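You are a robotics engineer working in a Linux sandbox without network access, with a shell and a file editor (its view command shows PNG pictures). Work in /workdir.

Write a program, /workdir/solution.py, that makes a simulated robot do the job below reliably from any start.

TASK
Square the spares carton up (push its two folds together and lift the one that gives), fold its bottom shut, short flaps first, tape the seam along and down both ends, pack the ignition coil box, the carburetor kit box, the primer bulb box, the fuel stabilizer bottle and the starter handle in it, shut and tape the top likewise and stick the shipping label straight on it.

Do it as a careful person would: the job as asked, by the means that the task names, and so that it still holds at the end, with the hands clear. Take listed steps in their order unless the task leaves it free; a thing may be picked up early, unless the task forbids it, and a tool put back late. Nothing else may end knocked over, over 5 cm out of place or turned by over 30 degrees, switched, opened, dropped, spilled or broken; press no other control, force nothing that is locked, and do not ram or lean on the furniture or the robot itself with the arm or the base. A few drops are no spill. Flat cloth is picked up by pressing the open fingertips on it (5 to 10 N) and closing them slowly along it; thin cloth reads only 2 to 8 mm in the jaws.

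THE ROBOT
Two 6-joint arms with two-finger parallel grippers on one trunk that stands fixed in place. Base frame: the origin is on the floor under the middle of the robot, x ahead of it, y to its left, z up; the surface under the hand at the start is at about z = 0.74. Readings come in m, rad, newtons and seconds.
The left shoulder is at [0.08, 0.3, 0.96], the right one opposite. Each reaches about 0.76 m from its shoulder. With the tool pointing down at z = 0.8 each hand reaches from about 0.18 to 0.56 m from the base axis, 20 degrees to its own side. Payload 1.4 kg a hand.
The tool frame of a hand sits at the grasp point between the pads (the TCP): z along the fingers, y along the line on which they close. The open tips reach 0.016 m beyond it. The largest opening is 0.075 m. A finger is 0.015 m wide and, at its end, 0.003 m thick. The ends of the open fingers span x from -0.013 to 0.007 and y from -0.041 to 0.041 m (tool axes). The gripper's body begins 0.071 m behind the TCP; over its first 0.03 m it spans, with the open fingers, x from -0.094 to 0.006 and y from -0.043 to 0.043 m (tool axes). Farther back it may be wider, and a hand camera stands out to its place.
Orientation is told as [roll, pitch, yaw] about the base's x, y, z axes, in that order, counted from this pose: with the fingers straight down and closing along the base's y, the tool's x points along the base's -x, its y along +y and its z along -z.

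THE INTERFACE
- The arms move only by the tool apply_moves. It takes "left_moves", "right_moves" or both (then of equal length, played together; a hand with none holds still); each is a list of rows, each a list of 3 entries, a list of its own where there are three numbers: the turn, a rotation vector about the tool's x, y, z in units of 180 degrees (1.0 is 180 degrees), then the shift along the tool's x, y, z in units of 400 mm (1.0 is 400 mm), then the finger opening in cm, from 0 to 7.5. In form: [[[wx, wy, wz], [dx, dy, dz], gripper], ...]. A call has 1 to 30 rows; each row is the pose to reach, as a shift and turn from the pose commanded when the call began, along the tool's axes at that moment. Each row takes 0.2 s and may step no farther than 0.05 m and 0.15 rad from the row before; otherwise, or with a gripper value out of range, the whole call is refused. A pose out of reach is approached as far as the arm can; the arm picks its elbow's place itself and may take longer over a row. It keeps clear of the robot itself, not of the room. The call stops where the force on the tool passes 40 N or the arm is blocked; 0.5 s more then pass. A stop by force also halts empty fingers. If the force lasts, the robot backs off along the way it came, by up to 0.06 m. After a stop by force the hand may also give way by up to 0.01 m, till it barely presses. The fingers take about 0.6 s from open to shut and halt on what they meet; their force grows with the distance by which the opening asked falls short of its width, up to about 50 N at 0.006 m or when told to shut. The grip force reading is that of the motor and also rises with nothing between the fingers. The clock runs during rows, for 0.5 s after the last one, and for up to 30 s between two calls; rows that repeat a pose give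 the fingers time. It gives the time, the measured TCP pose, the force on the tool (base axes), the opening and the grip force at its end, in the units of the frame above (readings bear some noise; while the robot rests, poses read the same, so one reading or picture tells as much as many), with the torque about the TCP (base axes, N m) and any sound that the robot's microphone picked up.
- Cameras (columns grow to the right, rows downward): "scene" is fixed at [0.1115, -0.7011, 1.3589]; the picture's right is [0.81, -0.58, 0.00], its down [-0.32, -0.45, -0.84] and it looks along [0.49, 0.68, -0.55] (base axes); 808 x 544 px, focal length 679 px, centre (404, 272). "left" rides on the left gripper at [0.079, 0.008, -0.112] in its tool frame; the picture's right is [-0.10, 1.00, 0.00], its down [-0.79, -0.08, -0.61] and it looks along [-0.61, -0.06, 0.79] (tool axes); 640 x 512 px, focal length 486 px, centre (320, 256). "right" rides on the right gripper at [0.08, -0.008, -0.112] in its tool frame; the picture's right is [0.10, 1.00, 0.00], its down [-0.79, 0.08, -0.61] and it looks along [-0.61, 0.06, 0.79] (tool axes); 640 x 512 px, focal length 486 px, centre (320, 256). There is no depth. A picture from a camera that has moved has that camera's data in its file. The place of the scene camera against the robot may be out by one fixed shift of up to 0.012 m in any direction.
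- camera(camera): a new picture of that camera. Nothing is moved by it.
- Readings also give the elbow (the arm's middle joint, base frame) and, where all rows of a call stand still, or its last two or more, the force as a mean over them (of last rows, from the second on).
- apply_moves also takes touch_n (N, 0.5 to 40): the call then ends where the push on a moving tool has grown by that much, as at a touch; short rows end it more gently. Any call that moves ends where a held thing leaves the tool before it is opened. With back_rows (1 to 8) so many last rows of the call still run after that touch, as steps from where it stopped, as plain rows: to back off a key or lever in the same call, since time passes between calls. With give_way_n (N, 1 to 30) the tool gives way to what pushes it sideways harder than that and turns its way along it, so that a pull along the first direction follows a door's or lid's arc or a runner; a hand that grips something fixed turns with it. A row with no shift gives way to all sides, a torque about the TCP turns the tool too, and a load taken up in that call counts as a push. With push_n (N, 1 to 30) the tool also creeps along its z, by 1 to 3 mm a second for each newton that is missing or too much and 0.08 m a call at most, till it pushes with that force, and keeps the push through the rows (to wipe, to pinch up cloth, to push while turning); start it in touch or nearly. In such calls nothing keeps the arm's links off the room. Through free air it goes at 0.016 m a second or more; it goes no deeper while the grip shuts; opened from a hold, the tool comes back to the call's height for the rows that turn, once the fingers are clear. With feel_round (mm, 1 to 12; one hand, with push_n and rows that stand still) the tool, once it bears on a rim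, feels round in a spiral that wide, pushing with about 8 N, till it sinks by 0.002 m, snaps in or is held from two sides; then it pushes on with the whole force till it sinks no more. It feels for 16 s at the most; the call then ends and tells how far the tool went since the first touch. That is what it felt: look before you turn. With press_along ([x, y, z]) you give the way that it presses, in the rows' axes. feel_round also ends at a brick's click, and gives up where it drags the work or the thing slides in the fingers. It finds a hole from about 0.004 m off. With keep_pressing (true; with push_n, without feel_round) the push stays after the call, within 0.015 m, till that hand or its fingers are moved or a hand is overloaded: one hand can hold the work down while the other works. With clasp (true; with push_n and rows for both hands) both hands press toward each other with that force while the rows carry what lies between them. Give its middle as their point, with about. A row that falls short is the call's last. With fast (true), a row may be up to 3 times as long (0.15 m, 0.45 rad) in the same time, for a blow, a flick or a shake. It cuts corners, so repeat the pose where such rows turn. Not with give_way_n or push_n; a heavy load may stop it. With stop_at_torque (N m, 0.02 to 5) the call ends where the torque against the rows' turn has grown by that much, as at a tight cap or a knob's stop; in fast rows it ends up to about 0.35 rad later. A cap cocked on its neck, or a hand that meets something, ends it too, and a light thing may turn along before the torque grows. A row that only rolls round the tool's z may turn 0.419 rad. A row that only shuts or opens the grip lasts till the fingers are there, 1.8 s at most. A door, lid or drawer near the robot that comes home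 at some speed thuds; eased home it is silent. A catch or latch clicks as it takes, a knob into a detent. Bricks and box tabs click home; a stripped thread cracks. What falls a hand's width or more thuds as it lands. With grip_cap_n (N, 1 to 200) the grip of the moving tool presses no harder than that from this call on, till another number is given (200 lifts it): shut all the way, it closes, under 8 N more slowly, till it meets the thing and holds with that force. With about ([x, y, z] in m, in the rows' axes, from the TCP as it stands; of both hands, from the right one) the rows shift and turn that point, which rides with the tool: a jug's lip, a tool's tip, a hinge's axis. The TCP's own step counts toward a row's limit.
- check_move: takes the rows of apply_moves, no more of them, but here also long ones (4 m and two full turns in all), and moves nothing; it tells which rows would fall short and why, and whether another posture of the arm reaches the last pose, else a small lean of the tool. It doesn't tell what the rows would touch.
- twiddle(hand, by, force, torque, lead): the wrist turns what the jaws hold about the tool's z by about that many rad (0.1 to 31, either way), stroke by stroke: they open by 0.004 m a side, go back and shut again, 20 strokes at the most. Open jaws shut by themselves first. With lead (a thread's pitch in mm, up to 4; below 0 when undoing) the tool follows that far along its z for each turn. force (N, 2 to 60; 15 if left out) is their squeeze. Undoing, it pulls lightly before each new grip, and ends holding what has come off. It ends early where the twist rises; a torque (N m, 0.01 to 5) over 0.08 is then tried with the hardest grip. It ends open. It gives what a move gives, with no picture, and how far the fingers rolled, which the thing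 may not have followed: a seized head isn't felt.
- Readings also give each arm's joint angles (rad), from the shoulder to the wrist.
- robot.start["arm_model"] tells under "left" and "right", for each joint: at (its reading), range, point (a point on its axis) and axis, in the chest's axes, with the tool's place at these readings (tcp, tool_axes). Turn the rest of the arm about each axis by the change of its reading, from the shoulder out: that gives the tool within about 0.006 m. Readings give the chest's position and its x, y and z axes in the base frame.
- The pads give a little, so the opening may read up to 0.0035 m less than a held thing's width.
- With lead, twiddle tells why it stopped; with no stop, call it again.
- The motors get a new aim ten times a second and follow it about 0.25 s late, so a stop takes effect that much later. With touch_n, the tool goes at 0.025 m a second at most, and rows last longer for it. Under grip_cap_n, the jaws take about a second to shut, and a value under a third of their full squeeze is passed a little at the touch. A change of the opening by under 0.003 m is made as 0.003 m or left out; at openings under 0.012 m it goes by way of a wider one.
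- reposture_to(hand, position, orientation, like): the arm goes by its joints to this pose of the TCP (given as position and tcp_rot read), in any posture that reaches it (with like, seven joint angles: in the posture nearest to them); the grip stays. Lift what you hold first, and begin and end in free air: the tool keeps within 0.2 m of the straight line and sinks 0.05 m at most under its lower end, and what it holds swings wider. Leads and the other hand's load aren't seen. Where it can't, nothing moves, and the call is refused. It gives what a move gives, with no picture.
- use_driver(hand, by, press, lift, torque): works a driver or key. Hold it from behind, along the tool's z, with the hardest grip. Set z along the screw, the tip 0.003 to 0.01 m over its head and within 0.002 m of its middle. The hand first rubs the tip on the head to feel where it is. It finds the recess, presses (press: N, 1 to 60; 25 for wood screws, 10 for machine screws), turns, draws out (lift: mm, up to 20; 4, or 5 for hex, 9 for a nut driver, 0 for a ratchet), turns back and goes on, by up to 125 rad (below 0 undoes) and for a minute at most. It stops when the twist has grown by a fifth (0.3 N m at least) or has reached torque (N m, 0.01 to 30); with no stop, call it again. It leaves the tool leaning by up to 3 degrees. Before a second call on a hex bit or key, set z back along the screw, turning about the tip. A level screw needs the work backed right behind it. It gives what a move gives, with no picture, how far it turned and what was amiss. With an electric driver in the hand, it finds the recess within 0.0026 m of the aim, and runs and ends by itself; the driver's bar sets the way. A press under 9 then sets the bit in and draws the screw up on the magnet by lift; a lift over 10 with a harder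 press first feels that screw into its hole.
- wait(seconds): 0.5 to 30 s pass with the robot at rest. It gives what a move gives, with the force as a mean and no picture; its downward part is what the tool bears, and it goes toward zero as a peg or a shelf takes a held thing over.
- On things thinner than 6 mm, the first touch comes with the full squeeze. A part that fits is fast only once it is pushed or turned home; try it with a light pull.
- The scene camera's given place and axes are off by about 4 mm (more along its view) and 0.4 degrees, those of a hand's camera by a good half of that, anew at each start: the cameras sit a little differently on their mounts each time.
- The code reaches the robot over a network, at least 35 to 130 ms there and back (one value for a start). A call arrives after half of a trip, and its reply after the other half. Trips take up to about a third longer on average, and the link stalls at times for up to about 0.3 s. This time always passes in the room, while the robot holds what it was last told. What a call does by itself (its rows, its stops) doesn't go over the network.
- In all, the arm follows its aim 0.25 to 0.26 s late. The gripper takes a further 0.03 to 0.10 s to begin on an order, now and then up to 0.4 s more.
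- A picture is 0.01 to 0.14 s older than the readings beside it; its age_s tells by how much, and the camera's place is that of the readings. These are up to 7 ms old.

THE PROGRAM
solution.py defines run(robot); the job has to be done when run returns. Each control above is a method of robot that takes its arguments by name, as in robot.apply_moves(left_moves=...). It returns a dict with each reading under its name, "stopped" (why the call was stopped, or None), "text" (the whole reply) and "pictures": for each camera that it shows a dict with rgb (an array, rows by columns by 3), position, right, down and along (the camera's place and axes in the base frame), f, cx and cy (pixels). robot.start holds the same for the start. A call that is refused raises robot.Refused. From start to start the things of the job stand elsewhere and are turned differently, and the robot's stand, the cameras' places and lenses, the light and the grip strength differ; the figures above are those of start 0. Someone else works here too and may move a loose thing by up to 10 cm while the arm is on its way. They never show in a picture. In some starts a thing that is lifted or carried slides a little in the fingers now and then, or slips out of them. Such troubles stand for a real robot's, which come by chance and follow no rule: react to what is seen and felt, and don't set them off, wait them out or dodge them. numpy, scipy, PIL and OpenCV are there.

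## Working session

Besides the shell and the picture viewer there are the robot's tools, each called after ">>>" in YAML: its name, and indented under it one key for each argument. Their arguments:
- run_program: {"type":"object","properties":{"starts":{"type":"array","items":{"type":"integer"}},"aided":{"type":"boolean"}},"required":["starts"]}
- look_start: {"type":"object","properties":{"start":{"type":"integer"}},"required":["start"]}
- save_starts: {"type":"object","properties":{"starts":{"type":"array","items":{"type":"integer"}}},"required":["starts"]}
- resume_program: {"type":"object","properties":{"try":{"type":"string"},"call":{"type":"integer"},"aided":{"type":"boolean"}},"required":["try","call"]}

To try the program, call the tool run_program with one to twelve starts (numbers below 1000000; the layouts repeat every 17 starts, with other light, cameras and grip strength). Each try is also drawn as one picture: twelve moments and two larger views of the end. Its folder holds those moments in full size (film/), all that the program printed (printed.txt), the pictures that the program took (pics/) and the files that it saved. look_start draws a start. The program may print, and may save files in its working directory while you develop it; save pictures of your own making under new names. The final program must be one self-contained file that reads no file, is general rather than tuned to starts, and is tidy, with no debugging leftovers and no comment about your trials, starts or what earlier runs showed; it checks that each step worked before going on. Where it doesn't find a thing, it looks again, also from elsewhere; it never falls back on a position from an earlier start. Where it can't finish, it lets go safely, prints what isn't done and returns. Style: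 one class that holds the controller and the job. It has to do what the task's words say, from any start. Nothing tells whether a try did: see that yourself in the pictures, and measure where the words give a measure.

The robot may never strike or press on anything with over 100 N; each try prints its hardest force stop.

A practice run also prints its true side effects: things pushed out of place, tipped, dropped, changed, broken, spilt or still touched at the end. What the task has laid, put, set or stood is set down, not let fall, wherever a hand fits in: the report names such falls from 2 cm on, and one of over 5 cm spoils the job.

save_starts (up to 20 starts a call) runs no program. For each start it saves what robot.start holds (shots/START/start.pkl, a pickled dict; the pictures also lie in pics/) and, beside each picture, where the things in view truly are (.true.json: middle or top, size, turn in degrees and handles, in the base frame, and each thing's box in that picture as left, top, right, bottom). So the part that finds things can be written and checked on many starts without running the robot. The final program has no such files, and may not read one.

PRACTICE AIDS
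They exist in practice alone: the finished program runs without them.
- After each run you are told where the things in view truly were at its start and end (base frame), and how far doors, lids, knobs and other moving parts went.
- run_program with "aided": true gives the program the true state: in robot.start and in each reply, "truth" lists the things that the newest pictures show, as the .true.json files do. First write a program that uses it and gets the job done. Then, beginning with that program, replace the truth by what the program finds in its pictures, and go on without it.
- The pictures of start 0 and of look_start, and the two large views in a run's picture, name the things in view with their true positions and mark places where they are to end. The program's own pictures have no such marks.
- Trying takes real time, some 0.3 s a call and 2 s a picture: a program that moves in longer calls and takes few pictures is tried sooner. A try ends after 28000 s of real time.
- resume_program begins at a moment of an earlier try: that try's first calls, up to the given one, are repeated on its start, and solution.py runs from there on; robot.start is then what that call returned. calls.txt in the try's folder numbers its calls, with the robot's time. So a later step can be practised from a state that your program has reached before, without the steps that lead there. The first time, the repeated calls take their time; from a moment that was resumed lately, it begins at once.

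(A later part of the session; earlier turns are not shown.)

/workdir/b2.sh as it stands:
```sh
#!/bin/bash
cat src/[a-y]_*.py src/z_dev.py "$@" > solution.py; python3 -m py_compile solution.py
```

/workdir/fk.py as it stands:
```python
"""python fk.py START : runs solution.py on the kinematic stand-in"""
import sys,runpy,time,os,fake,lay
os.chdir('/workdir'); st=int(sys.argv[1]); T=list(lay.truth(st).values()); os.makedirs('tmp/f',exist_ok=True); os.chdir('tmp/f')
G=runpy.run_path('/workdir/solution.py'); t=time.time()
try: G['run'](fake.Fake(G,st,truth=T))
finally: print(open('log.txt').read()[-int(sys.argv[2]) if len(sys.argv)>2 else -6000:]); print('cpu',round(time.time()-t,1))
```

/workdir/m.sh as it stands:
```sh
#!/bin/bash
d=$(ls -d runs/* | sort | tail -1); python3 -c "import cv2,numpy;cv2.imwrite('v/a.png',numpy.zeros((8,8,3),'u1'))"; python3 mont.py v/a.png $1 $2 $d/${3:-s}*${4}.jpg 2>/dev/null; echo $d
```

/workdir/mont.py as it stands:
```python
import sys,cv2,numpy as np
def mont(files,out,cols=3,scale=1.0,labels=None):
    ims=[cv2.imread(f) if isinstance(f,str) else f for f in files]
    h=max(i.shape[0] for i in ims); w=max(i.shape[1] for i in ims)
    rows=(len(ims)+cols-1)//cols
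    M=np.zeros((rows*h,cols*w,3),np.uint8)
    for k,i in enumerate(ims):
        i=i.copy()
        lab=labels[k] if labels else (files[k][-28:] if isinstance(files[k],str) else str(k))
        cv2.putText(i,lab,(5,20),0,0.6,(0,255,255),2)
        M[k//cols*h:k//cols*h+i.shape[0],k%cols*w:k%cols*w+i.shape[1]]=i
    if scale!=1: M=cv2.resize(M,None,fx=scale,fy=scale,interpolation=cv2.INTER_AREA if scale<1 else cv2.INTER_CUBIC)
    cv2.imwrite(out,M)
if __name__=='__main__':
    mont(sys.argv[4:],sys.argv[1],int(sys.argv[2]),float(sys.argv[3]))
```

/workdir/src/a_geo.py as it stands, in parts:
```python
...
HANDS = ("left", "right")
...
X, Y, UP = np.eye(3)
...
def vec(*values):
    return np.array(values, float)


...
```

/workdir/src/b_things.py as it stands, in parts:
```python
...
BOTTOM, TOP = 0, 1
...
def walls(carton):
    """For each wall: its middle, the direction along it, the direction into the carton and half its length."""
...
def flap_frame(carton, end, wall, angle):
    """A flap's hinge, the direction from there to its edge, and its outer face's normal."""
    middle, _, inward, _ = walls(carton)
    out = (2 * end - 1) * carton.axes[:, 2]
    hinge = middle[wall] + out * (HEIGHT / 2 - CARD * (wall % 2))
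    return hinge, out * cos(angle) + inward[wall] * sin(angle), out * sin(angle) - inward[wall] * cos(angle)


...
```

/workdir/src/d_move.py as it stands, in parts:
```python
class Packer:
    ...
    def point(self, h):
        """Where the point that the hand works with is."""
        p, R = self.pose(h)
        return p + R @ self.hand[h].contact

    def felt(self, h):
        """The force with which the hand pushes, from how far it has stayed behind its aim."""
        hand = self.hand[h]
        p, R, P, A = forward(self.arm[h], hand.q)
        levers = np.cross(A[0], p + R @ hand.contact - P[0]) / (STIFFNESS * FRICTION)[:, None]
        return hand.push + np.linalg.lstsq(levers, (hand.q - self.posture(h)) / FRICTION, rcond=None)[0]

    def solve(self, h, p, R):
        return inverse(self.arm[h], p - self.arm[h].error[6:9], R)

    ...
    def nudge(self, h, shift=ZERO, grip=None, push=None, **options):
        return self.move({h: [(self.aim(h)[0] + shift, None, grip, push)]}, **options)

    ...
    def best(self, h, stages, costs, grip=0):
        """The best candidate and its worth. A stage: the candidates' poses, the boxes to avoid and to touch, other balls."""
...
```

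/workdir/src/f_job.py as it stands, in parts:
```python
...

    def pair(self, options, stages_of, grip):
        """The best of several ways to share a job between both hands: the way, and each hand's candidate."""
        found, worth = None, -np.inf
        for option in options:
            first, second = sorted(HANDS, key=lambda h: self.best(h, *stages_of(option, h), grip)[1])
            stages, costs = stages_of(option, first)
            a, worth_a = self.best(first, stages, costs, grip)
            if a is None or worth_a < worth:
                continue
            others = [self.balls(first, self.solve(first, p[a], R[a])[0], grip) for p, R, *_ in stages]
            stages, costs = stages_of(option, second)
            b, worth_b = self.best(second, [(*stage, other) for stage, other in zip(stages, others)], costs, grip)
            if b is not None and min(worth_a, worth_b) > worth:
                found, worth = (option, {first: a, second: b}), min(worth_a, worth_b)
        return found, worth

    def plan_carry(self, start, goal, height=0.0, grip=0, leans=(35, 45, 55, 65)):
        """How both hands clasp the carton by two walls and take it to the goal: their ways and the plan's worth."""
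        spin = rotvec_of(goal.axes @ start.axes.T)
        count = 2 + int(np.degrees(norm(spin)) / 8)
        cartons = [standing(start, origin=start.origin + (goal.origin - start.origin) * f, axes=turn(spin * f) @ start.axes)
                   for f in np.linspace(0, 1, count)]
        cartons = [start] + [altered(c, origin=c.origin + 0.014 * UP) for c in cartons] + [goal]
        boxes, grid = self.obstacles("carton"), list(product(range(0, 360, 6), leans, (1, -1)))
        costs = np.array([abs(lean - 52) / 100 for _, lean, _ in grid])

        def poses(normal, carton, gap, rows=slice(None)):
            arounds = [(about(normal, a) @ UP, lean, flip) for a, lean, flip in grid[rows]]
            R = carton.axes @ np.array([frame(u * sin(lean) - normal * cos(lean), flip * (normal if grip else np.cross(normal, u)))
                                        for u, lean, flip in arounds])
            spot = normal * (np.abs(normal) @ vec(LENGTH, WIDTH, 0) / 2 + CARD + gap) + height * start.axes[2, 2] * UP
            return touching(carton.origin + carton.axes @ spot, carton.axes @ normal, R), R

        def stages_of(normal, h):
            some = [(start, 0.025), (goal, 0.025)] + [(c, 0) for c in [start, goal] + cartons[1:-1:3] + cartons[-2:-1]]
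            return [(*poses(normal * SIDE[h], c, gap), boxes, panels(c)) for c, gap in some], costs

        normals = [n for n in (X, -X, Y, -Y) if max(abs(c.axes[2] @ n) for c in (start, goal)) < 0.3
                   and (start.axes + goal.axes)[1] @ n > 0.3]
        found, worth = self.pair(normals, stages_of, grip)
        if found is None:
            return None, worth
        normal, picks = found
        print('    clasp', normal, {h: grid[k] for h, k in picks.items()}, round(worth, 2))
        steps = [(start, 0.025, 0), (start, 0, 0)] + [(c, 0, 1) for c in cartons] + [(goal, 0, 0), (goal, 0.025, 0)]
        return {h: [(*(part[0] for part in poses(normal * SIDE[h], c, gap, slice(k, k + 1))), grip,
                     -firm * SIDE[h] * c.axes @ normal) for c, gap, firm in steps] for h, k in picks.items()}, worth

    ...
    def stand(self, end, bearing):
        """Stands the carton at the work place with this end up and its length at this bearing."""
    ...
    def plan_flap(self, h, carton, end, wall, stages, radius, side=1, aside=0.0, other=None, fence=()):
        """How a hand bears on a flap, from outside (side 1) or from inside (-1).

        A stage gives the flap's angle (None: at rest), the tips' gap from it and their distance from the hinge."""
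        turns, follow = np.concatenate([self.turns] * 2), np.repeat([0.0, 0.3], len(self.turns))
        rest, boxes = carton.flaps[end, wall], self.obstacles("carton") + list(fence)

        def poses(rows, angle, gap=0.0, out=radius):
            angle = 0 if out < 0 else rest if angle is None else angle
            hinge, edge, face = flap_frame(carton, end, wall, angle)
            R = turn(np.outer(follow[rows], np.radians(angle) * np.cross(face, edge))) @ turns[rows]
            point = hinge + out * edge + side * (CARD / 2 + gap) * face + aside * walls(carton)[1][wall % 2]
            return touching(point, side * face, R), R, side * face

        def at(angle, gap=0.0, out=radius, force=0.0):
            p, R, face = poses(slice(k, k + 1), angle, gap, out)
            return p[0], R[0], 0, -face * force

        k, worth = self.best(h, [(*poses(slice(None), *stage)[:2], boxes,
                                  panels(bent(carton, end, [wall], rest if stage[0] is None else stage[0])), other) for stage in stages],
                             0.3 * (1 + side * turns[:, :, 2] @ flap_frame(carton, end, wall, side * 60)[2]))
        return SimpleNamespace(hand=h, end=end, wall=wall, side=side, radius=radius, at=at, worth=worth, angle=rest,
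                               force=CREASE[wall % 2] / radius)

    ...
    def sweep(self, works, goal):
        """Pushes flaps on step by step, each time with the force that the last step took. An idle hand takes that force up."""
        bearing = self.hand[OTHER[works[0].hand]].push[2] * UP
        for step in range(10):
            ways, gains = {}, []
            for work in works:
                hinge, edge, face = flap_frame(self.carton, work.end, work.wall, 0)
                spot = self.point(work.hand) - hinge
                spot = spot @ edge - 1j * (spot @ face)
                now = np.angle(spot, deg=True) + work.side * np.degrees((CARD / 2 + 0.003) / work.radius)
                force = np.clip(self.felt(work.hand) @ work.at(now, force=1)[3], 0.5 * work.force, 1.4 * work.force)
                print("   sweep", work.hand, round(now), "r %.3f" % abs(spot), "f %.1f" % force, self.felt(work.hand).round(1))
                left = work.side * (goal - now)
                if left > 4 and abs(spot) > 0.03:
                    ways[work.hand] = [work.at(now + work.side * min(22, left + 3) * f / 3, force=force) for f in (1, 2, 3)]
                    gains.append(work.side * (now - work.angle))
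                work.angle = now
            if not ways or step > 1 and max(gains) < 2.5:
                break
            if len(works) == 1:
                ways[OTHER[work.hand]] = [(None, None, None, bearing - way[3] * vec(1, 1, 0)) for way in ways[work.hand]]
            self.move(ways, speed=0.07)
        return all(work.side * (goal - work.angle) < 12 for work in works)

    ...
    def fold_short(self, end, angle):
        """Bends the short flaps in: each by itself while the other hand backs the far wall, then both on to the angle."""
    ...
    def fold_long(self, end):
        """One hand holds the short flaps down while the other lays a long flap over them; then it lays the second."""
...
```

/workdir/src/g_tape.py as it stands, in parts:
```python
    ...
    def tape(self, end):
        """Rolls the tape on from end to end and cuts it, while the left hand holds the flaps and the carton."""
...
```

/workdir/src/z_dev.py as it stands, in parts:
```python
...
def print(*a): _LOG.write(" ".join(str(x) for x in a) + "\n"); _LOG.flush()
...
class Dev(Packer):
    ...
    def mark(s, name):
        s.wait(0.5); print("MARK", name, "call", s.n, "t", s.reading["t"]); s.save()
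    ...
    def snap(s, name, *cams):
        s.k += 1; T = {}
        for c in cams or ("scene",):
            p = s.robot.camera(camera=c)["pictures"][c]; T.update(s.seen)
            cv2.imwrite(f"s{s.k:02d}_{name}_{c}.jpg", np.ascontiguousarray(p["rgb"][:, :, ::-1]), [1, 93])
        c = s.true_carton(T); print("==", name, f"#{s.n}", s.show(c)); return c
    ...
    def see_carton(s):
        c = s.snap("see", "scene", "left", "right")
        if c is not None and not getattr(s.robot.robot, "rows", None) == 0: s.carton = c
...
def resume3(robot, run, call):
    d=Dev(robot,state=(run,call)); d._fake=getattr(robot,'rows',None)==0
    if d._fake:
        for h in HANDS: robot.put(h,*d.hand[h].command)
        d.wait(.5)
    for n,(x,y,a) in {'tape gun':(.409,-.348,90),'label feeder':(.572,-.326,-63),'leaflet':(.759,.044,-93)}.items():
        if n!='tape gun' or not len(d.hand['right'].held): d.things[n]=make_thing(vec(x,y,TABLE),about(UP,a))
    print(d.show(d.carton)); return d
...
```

```bash
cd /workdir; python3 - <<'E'
p='src/f_job.py'; s=open(p).read()
s=s.replace('''    def pair(self, options, stages_of, grip):''','''    def pair(self, options, stages_of):''')
s=s.replace('''self.best(h, *stages_of(option, h), grip)[1])''','''self.best(h, *stages_of(option, h))[1])''')
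s=s.replace('''self.best(first, stages, costs, grip)''','''self.best(first, stages, costs)''')
s=s.replace('''self.solve(first, p[a], R[a])[0], grip) for''','''self.solve(first, p[a], R[a])[0], 0) for''')
s=s.replace('''zip(stages, others)], costs, grip)''','''zip(stages, others)], costs)''')
s=s.replace('''def plan_carry(self, start, goal, height=0.0, grip=0, leans=(35, 45, 55, 65)):''','''def plan_carry(self, start, goal, height=0.0):''')
s=s.replace('''range(0, 360, 6), leans, (1, -1)''','''range(0, 360, 6), (46, 52, 58, 64), (1, -1)''')
s=s.replace('''flip * (normal if grip else np.cross(normal, u)))''','''flip * np.cross(normal, u))''')
s=s.replace("self.pair(normals, stages_of, grip)","self.pair(normals, stages_of)")
s=s.replace('''slice(k, k + 1))), grip,
''','''slice(k, k + 1))), 0,
''')
s=s.replace("abs(lean - 52) / 100","abs(lean - 54) / 60")
s=s.replace('''                             0.3 * (1 + side * turns[:, :, 2] @ flap_frame(carton, end, wall, side * 60)[2]))''','''                             0.3 * (1 + side * turns[:, :, 2] @ flap_frame(carton, end, wall, side * 60)[2])
                             + 2 * np.maximum(np.abs(turns[:, :, 2] @ flap_frame(carton, end, wall, 0)[2]) - 0.62, 0))''')
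s=s.replace('''                left = work.side * (goal - now)
''','''                left = work.side * (goal - now)
                if step in (1, 2) and abs(work.rest) < 15 and self.felt(work.hand) @ work.at(now, force=1)[3] < 0.35 * work.force:
                    return False
''')
s=s.replace("worth=worth, angle=rest,","worth=worth, rest=rest, angle=rest,")
s=s.replace('''                work.angle = now
''','''                work.angle, work.rest = now, max(work.rest, 0.5 * now * (step > 1))
''')
open(p,'w').write(s)
E
cat > e27.py <<'E'
def run(robot):
    d=resume3(robot,'048_start3',33)
    d.place=vec(.39,0,0)
    d.stand(BOTTOM,115); d.mark('up')
    d.fold_short(BOTTOM,130); d.see_carton(); d.mark('short')
    d.fold_long(BOTTOM); d.see_carton(); d.mark('long')
    d.place=vec(.42,-.02,0); d.stand(BOTTOM,150); d.mark('turned')
    d.tape(BOTTOM); d.see_carton(); d.mark('taped')
E
./b2.sh e27.py && python3 fk.py 3 30000 2>&1 | grep "MARK\|Error\|plan\|clasp" | head -20| cut -c1-150
```

```text
    clasp [-1. -0. -0.] {'right': (330, 46, -1), 'left': (24, 52, 1)} 0.58
   carry plan -90 90 0.5825568633104309
    clasp [-1. -0. -0.] {'right': (54, 46, -1), 'left': (24, 52, 1)} 0.77
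   carry plan 0 115 0.7679861744629672
MARK up call 51 t 25.4
   plans [[0.59, 1.06]]
MARK short call 69 t 53.2
   plans [[1.09, 0.81, 0.91], [1.09, 0.13, 0.86]]
MARK long call 84 t 68.2
    clasp [-0. -1. -0.] {'right': (18, 46, -1), 'left': (294, 52, 1)} 0.84
   carry plan 0 150 0.8382883061692402
MARK turned call 93 t 83.6
    raise RuntimeError("the tape gun doesn't roll on")
RuntimeError: the tape gun doesn't roll on
```

>>> resume_program:
  try: "048_start3"
  call: 33
  aided: true

```text
start 3: the program crashed; ended at 291 s after 133 calls; force stops 0; side effects: spares carton right bottom is still touched; spares gun is still touched; picture: runs/053_start3/film.png
truly, at the start (base frame, m): spares carton middle [0.357, 0.124, 0.742], turned -76.0 degrees; ignition coil box middle [0.568, 0.298, 0.758], turned -24.0 degrees; spares carton inside top [0.316, 0.114, 0.818], turned -76.0 degrees; carburetor kit box middle [0.275, 0.443, 0.752], turned 23.0 degrees; primer bulb box middle [0.443, 0.494, 0.756], turned -74.0 degrees; fuel stabilizer bottle middle [0.397, 0.355, 0.753], turned -61.0 degrees; starter handle middle [0.289, 0.322, 0.75], turned -93.0 degrees; shipping label middle [0.549, -0.338, 0.815], turned -63.0 degrees; spares carton back bottom flap middle [0.308, -0.042, 0.751], turned to 0.0 degrees (shut 90.0, open 0.0); spares carton right bottom flap middle [0.319, -0.071, 0.744], turned to -0.0 degrees (shut 90.0, open 0.0); spares carton front bottom flap middle [0.273, 0.103, 0.742], turned to 0.0 degrees (shut 90.0, open 0.0); spares carton back wall middle [0.392, -0.022, 0.751], turned to 178.0 degrees (shut 90.0, open 0.0); spares carton left bottom flap middle [0.27, 0.134, 0.748], turned to 0.0 degrees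 (shut 90.0, open 0.0); spares carton right wall middle [0.399, -0.052, 0.744], turned to 2.0 degrees (shut 90.0, open 0.0); spares carton left wall middle [0.35, 0.153, 0.748], turned to 2.0 degrees (shut 90.0, open 0.0); spares carton back top flap middle [0.476, -0.002, 0.751], turned to 0.0 degrees (shut 90.0, open 0.0)
truly, at the end (base frame, m): spares carton middle [0.395, 0.064, 0.864], turned -37.0 degrees; spares carton inside top [0.441, 0.125, 0.906], turned -37.0 degrees; primer bulb box middle [0.443, 0.494, 0.756], turned -74.0 degrees; shipping label middle [0.549, -0.338, 0.815], turned -63.0 degrees; spares carton right bottom flap middle [0.507, 0.076, 0.882], turned to 132.6 degrees (shut 90.0, open 0.0); red tape gun middle [0.327, 0.05, 0.98], turned -37.0 degrees; spares carton right wall middle [0.529, 0.059, 0.864], turned to 87.4 degrees (shut 90.0, open 0.0); spares carton front bottom flap middle [0.395, 0.064, 0.95], turned to 0.0 degrees (shut 90.0, open 0.0); spares carton front top flap middle [0.398, 0.068, 0.778], turned to 7.5 degrees (shut 90.0, open 0.0); spares carton right top flap middle [0.528, 0.059, 0.781], turned to 1.4 degrees (shut 90.0, open 0.0); spares carton left bottom flap middle [0.388, 0.163, 0.909], turned to 88.5 degrees (shut 90.0, open 0.0); spares carton back wall middle [0.493, 0.182, 0.864], turned to 92.6 degrees (shut 90.0, open 0.0); spares carton back bottom flap middle [0.491, 0.18, 0.95], turned to 3.4 degrees (shut 90.0, open 0.0); spares carton left wall middle [0.359, 0.188, 0.864], turned to 87.4 degrees (shut 90.0, open 0.0); spares carton left top flap middle [0.359, 0.188, 0.781], turned to 0.7 degrees (shut 90.0, open 0.0); leaflet middle [0.759, 0.044, 0.873], turned -93.0 degrees
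truly, parts that move: spares carton back bottom flap turns from 90 (shut) to 0 (open) degrees: 0 at the start, -2.4 to 17.1 on the way, 3.4 at the end; spares carton right bottom flap turns from 90 (shut) to 0 (open) degrees: -0 at the start, -0 to 139.2 on the way, 132.6 at the end; spares carton front bottom flap turns from 90 (shut) to 0 (open) degrees: 0 at the start, -7.7 to 5 on the way, 0 at the end; spares carton back wall turns from 90 (shut) to 0 (open) degrees: 178 at the start, 90.1 to 178 on the way, 92.6 at the end; spares carton left bottom flap turns from 90 (shut) to 0 (open) degrees: 0 at the start, 0 to 146.6 on the way, 88.5 at the end; spares carton right wall turns from 90 (shut) to 0 (open) degrees: 2 at the start, 2 to 89.9 on the way, 87.4 at the end; spares carton left wall turns from 90 (shut) to 0 (open) degrees: 2 at the start, 2 to 89.9 on the way, 87.4 at the end; spares carton back top flap turns from 90 (shut) to 0 (open) degrees: 0 at the start, 0 to 1.1 on the way, 0.2 at the end
Traceback (most recent call last):
  File "solution.py", line 1311, in run
    d.tape(BOTTOM); d.see_carton(); d.mark('taped')
    ~~~~~~^^^^^^^^
  File "solution.py", line 1054, in tape
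    roll(runs[-1])
    ~~~~^^^^^^^^^^
  File "solution.py", line 1044, in roll
    raise RuntimeError("the tape gun doesn't roll on")
RuntimeError: the tape gun doesn't roll on
```

```bash
cd /workdir && cat > lg.sh <<'E'
#!/bin/bash
# ./lg.sh [exclude-regex] : compact log of the last run
d=$(ls -d runs/* | sort | tail -1); grep -v "  #.*pt${1:+\\|$1}" $d/log.txt | sed 's/array//g;s/np.float64//g;s/  */ /g' | cut -c1-${2:-140}
E
chmod +x lg.sh; ./lg.sh
```

```text
at [0.389 0.001 0.819] x -90.2 z [ 1. -0. 0.] skew 87 bot [? 0 0 0] top [? 0 ? 0]
 clasp [-1. -0. -0.] {'right': (330, 46, -1), 'left': (24, 52, 1)} 0.58
 carry plan -90 90 0.5825568633104309
== see #41 at [ 0.388 -0.001 0.864] x -90.3 z [ 0. -0. -1.] skew 89 bot [1 0 0 0] top [0 0 ? 0]
 clasp [-1. -0. -0.] {'right': (36, 46, -1), 'left': (24, 52, 1)} 1.17
 carry plan 0 115 1.1666666666666667
== see #49 at [0.39 0.002 0.864] x -65.1 z [-0. 0. -1.] skew 89 bot [1 0 0 0] top [0 0 0 0]
MARK up call 50 t 88.9
 plans [[0.61, 1.03]]
== start #55 at [0.39 0.003 0.864] x -65.0 z [ 0. -0. -1.] skew 88 bot [1 0 0 1] top [0 0 ? 0]
 sweep left -2 r 0.052 f 2.2 [ 0.3 -0.5 -0.4]
 sweep left 15 r 0.050 f 4.1 [ 1.3 -3.4 -2.4]
 sweep left 32 r 0.050 f 6.2 [ 2.6 -5. -4.7]
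 sweep left 51 r 0.051 f 6.2 [ 2.9 -5.4 -7.4]
 sweep left 67 r 0.052 f 6.2 [ 2. -4.2 -9.9]
 sweep left 95 r 0.048 f 5.3 [-0.7 -0.1 -5.4]
 sweep right -1 r 0.050 f 2.2 [ 0.2 -0. 0.5]
 sweep right 15 r 0.050 f 4.3 [-1.2 3.8 -2.1]
 sweep right 37 r 0.050 f 5.1 [-1.8 3.7 -2.9]
 sweep right 59 r 0.050 f 5.9 [-1.5 2.8 -5. ]
 sweep right 82 r 0.050 f 6.2 [-1. 1.5 -6.8]
 sweep right 98 r 0.049 f 5.4 [-0.2 0.1 -5.5]
 sweep left 40 r 0.055 f 2.2 [ 0.3 -0.1 -0.5]
 sweep right 98 r 0.049 f 3.7 [-0.3 0.4 -3.8]
 sweep left 64 r 0.053 f 2.2 [ 1. -1. -1.8]
 sweep right 98 r 0.050 f 3.5 [-0.3 0.4 -3.6]
 sweep left 86 r 0.053 f 2.9 [ 1.2 -0.3 -2.8]
 sweep right 98 r 0.050 f 3.5 [-0.4 0.4 -3.6]
 sweep left 93 r 0.053 f 2.6 [ 0.4 0.2 -2.6]
 sweep right 98 r 0.050 f 3.5 [-0.4 0.4 -3.6]
 sweep left 93 r 0.053 f 2.6 [ 0.4 0.2 -2.6]
 sweep right 98 r 0.050 f 3.5 [-0.4 0.4 -3.6]
 sweep left 112 r 0.052 f 3.6 [ 0.4 0.5 -3.8]
 sweep right 117 r 0.049 f 5.6 [ 0.8 -1. -5.7]
 sweep left 132 r 0.052 f 3.6 [-0.4 2.3 -2.9]
 sweep right 140 r 0.050 f 4.8 [ 0.9 -2.8 -4. ]
== bent #74 at [ 0.387 -0.002 0.864] x -71.3 z [-0. -0. -1.] skew 88 bot [-1 133 -1 132] top [1 0 0 0]
== see #79 at [ 0.388 -0.002 0.864] x -71.3 z [-0. 0. -1.] skew 87 bot [-1 80 -1 79] top [0 0 ? 0]
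MARK short call 80 t 135.8
 straddle left 0 (22, 0.024) 1.125035637731322
 straddle left 2 False -inf
 straddle right 0 (22, 0.024) 1.1254836865176958
 straddle right 2 False -inf
 plans [[1.13, 0.69, 0.77], [1.13, 0.15, 0.66]]
== above #88 at [ 0.388 -0.002 0.864] x -71.3 z [-0. 0. -1.] skew 87 bot [-1 80 -1 79] top [? ? 0 ?]
== straddled #91 at [ 0.388 -0.002 0.864] x -71.3 z [-0. 0. -1.] skew 87 bot [-1 97 -1 97] top [0 ? 0 0]
 sweep right -5 r 0.052 f 2.7 [-0. 0.2 0.3]
 sweep right 20 r 0.051 f 2.7 [ 1.7 1.3 -0.6]
 sweep right 47 r 0.040 f 3.0 [ 2.4 2.4 -1.2]
 sweep right 96 r 0.035 f 2.7 [ 1.7 1.6 -0.3]
== first #96 at [0.414 0.01 0.864] x -55.8 z [ 0. -0. -1.] skew 88 bot [1 80 -1 86] top [0 0 ? 0]
 sweep left -5 r 0.049 f 2.7 [-0.1 0.9 1. ]
 sweep left 23 r 0.048 f 2.7 [-1.4 -1.2 -0.2]
== bent #102 at [ 0.348 -0.005 0.862] x -34.9 z [ 0.02 0.03 -1. ] skew 90 bot [1 80 16 80] top [18 0 0 ?]
== see #107 at [0.408 0.006 0.864] x -73.4 z [ 0. 0. -1.] skew 88 bot [1 80 5 79] top [7 0 0 0]
MARK long call 108 t 180.1
 clasp [-1. -0. -0.] {'right': (60, 58, -1), 'left': (24, 52, 1)} 0.6
 carry plan 0 150 0.5955840618444269
== see #116 at [ 0.416 -0.019 0.864] x -29.1 z [ 0. 0. -1.] skew 88 bot [1 80 5 79] top [7 0 ? 0]
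MARK turned call 117 t 202.4
== held #129 at [0.344 0.028 0.898] x -28.1 z [ 0.47 -0.28 -0.83] skew 88 bot [1 98 5 146] top [6 ? ? 0]
== touch #135 at [0.312 0.04 0.864] x -29.1 z [ 0. 0. -1.] skew 87 bot [1 87 5 96] top [6 ? ? 0]
 #135 run -0.183 n -44.6 side 11.9 Fn 0.7 drag 0.7 w 0.0218
 #136 run -0.058 n -48.7 side 10.9 Fn -0.7 drag 0.5 w 0.0218
 #137 run -0.014 n -38.9 side 17.8 Fn -1.2 drag 0.1 w 0.0218
== half #138 at [0.299 0.051 0.864] x -29.5 z [ 0. 0. -1.] skew 87 bot [1 87 5 94] top [6 1 ? 0]
 #141 run -0.021 n -41.0 side 18.6 Fn -1.9 drag 1.1 w 0.0218
 #142 run 0.031 n -50.4 side 23.7 Fn -1.3 drag 0.4 w 0.0218
 #143 run 0.168 n -51.5 side 18.3 Fn -0.1 drag -0.0 w 0.0218
 #144 run 0.172 n -41.4 side -2.4 Fn 0.4 drag 0.1 w 0.0218
 #145 run 0.173 n -44.7 side -0.6 Fn -0.6 drag -0.6 w 0.0218
 #146 run 0.172 n -44.9 side -1.2 Fn -0.8 drag -0.8 w 0.0218
 #147 run 0.171 n -44.9 side -0.6 Fn -0.5 drag -0.3 w 0.0218
 #148 run 0.170 n -44.4 side -0.8 Fn -0.3 drag -0.2 w 0.0218
 #149 run 0.169 n -44.4 side -1.5 Fn -0.6 drag -0.4 w 0.0218
 #150 run 0.169 n -44.9 side -1.1 Fn -0.7 drag -0.5 w 0.0218
 #151 run 0.168 n -44.3 side -0.5 Fn -0.4 drag -0.2 w 0.0218
 #152 run 0.169 n -45.1 side -0.1 Fn -0.8 drag -0.4 w 0.0218
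 #153 run 0.169 n -45.6 side -0.7 Fn -1.5 drag -1.2 w 0.0218
 #154 run 0.168 n -43.6 side -0.6 Fn -0.5 drag -0.2 w 0.0218
 #155 run 0.169 n -45.5 side 0.6 Fn -1.4 drag -1.0 w 0.0218
 #156 run 0.169 n -45.0 side -0.9 Fn -1.5 drag -1.0 w 0.0218
 #157 run 0.167 n -44.2 side -2.4 Fn -1.4 drag -0.9 w 0.0218
 #158 run 0.167 n -45.1 side 0.9 Fn -1.0 drag -0.6 w 0.0218
 #159 run 0.168 n -44.5 side -1.0 Fn -1.4 drag -0.9 w 0.0218
 #160 run 0.166 n -44.4 side 0.2 Fn -1.0 drag -0.7 w 0.0218
 #161 run 0.167 n -44.0 side -0.7 Fn -1.5 drag -1.2 w 0.0218
 #162 run 0.166 n -43.3 side -0.3 Fn -0.7 drag -0.5 w 0.0218
 #163 run 0.168 n -44.4 side 0.6 Fn -1.5 drag -1.1 w 0.0218
 #164 run 0.167 n -43.1 side -1.8 Fn -1.5 drag -0.9 w 0.0218
 #165 run 0.168 n -43.7 side 0.8 Fn -1.2 drag -0.7 w 0.0218
```

```bash
cd /workdir && cat > e28.py <<'E'
def run(robot):
    d=resume3(robot,'053_start3',91); c=d.carton; t=walls(c)[2][0]; print('toward',t)
    def rep(n): d.snap(n,'scene','left','right'); print('     ',[((d.point(h)-c.origin)@c.axes).round(3) for h in HANDS],[(d.felt(h)@c.axes).round(1) for h in HANDS])
    rep('a'); d.nudge('right',-.03*t)
    d.nudge('left',.015*t,push=2*t-5*UP,speed=.04); rep('b')
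    d.nudge('left',-.03*t,push=-2*t-5*UP,speed=.04); rep('c')
    d.nudge('left',.015*t-.012*UP,push=-7*UP,speed=.04); rep('d')
    d.nudge('left',-.02*t,push=-2*t-7*UP,speed=.04); rep('e')
E
./b2.sh e28.py && python3 fk.py 3 200 2>&1 | cut -c1-70
```

```text
23 0.819] x -76.5 z [0.97 0.23 0.  ] skew 2 bot [0 0 0 0] top [? ? 0 ?
      [array([-0.009,  0.017, -0.011]), array([ 0.03 ,  0.117, -0.099]

cpu 0.1
```

>>> resume_program:
  try: "053_start3"
  call: 91
  aided: true

```text
start 3: the program ran to its end; ended at 158 s after 20 calls; force stops 0; side effects: spares carton left bottom is still touched; spares carton front bottom is still touched; spares carton back bottom is still touched; spares carton right bottom is still touched; picture: runs/054_start3/film.png
truly, at the start (base frame, m): spares carton middle [0.357, 0.124, 0.742], turned -76.0 degrees; ignition coil box middle [0.568, 0.298, 0.758], turned -24.0 degrees; spares carton inside top [0.316, 0.114, 0.818], turned -76.0 degrees; carburetor kit box middle [0.275, 0.443, 0.752], turned 23.0 degrees; primer bulb box middle [0.443, 0.494, 0.756], turned -74.0 degrees; fuel stabilizer bottle middle [0.397, 0.355, 0.753], turned -61.0 degrees; starter handle middle [0.289, 0.322, 0.75], turned -93.0 degrees; shipping label middle [0.549, -0.338, 0.815], turned -63.0 degrees; spares carton back bottom flap middle [0.308, -0.042, 0.751], turned to 0.0 degrees (shut 90.0, open 0.0); spares carton right bottom flap middle [0.319, -0.071, 0.744], turned to -0.0 degrees (shut 90.0, open 0.0); spares carton front bottom flap middle [0.273, 0.103, 0.742], turned to 0.0 degrees (shut 90.0, open 0.0); spares carton back wall middle [0.392, -0.022, 0.751], turned to 178.0 degrees (shut 90.0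, open 0.0); spares carton left bottom flap middle [0.27, 0.134, 0.748], turned to 0.0 degrees (shut 90.0, open 0.0); spares carton right wall middle [0.399, -0.052, 0.744], turned to 2.0 degrees (shut 90.0, open 0.0); spares carton left wall middle [0.35, 0.153, 0.748], turned to 2.0 degrees (shut 90.0, open 0.0); spares carton back top flap middle [0.476, -0.002, 0.751], turned to 0.0 degrees (shut 90.0, open 0.0)
truly, at the end (base frame, m): spares carton middle [0.296, -0.034, 0.864], turned -70.0 degrees; carburetor kit box middle [0.275, 0.443, 0.752], turned 23.0 degrees; primer bulb box middle [0.443, 0.494, 0.756], turned -74.0 degrees; fuel stabilizer bottle middle [0.397, 0.355, 0.753], turned -61.0 degrees; starter handle middle [0.289, 0.322, 0.75], turned -93.0 degrees; shipping label middle [0.549, -0.338, 0.815], turned -63.0 degrees; spares carton front bottom flap middle [0.295, -0.034, 0.95], turned to -1.5 degrees (shut 90.0, open 0.0); spares carton back wall middle [0.442, 0.013, 0.864], turned to 92.7 degrees (shut 90.0, open 0.0); spares carton right bottom flap middle [0.395, -0.076, 0.896], turned to 109.4 degrees (shut 90.0, open 0.0); spares carton back bottom flap middle [0.444, 0.014, 0.95], turned to -2.1 degrees (shut 90.0, open 0.0); spares carton right wall middle [0.406, -0.111, 0.864], turned to 87.3 degrees (shut 90.0, open 0.0); spares carton front top flap middle [0.297, -0.033, 0.778], turned to 2.5 degrees (shut 90.0, open 0.0); spares carton right top flap middle [0.406, -0.111, 0.782], turned to -0.0 degrees (shut 90.0, open 0.0); red tape gun middle [0.403, -0.347, 0.769], turned 92.0 degrees; leaflet middle [0.759, 0.044, 0.873], turned -93.0 degrees; label feeder middle [0.572, -0.326, 0.777], turned -63.0 degrees
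truly, parts that move: spares carton back bottom flap turns from 90 (shut) to 0 (open) degrees: 0 at the start, -2.4 to 0 on the way, -2.1 at the end; spares carton right bottom flap turns from 90 (shut) to 0 (open) degrees: -0 at the start, -0 to 134.5 on the way, 109.4 at the end; spares carton front bottom flap turns from 90 (shut) to 0 (open) degrees: 0 at the start, -7.7 to 1.1 on the way, -1.5 at the end; spares carton back wall turns from 90 (shut) to 0 (open) degrees: 178 at the start, 90.9 to 178 on the way, 92.7 at the end; spares carton left bottom flap turns from 90 (shut) to 0 (open) degrees: 0 at the start, 0 to 133.4 on the way, 119.9 at the end; spares carton right wall turns from 90 (shut) to 0 (open) degrees: 2 at the start, 2 to 89.1 on the way, 87.3 at the end; spares carton left wall turns from 90 (shut) to 0 (open) degrees: 2 at the start, 2 to 89.1 on the way, 87.4 at the end; spares carton back top flap turns from 90 (shut) to 0 (open) degrees: 0 at the start, 0 to 0.8 on the way, 0.8 at the end
```

```bash
cd /workdir && ./lg.sh; ./m.sh 3 .7 's*_a_*' ''
```

```text
at [ 0.388 -0.002 0.864] x -71.3 z [-0. 0. -1.] skew 87 bot [-1 80 -1 79] top [0 0 ? 0]
toward [0.9474 0.3201 0. ]
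== a #94 at [ 0.388 -0.001 0.864] x -71.3 z [ 0. 0. -1.] skew 87 bot [-1 97 -1 ?] top [0 0 ? ?]
 [([-0.002, -0.022, -0.042]), ([ 0.031, 0.085, -0.099])] [([ 0.3, -0.4, 4.7]), ([-0.2, -0. , -0.3])]
== b #99 at [0.407 0.008 0.864] x -70.3 z [ 0. -0. -1.] skew 87 bot [-1 98 -1 98] top [0 0 ? ?]
 [([-0.006, -0.043, -0.041]), ([ 0.029, 0.114, -0.103])] [([ 0.6, -1.8, 4.1]), ([ 0.2, 0.4, -0.1])]
== c #103 at [ 0.372 -0.005 0.864] x -70.4 z [ 0. -0. -1.] skew 87 bot [-1 107 -1 ?] top [1 0 ? ?]
 [([-0.003, -0.003, -0.032]), ([ 0.028, 0.115, -0.103])] [([-0.1, 1.5, 1.4]), ([ 0.4, 0.5, -0.2])]
== d #107 at [ 0.383 -0.002 0.865] x -69.9 z [-0.02 -0.01 -1. ] skew 87 bot [-1 109 -1 110] top [1 0 ? ?]
 [([-0.004, -0.018, -0.028]), ([ 0.028, 0.115, -0.103])] [([ 0.4, -1.2, 6.8]), ([ 0.4, 0.5, -0.2])]
== e #111 at [ 0.368 -0.007 0.864] x -69.7 z [-0. -0. -1.] skew 87 bot [-1 109 -2 ?] top [2 0 ? ?]
 [([-0.007, 0.006, -0.017]), ([ 0.028, 0.115, -0.103])] [([0.4, 1. , 2.7]), ([ 0.4, 0.5, -0.2])]
runs/054_start3
```

```bash
cd /workdir; ls src; wc -l src/*
```

```text
a_geo.py
b_things.py
d_move.py
e_square.py
f_job.py
g_tape.py
h_pack.py
z_dev.py
  210 src/a_geo.py
  120 src/b_things.py
  298 src/d_move.py
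   73 src/e_square.py
  243 src/f_job.py
  133 src/g_tape.py
  111 src/h_pack.py
  115 src/z_dev.py
 1303 total
```

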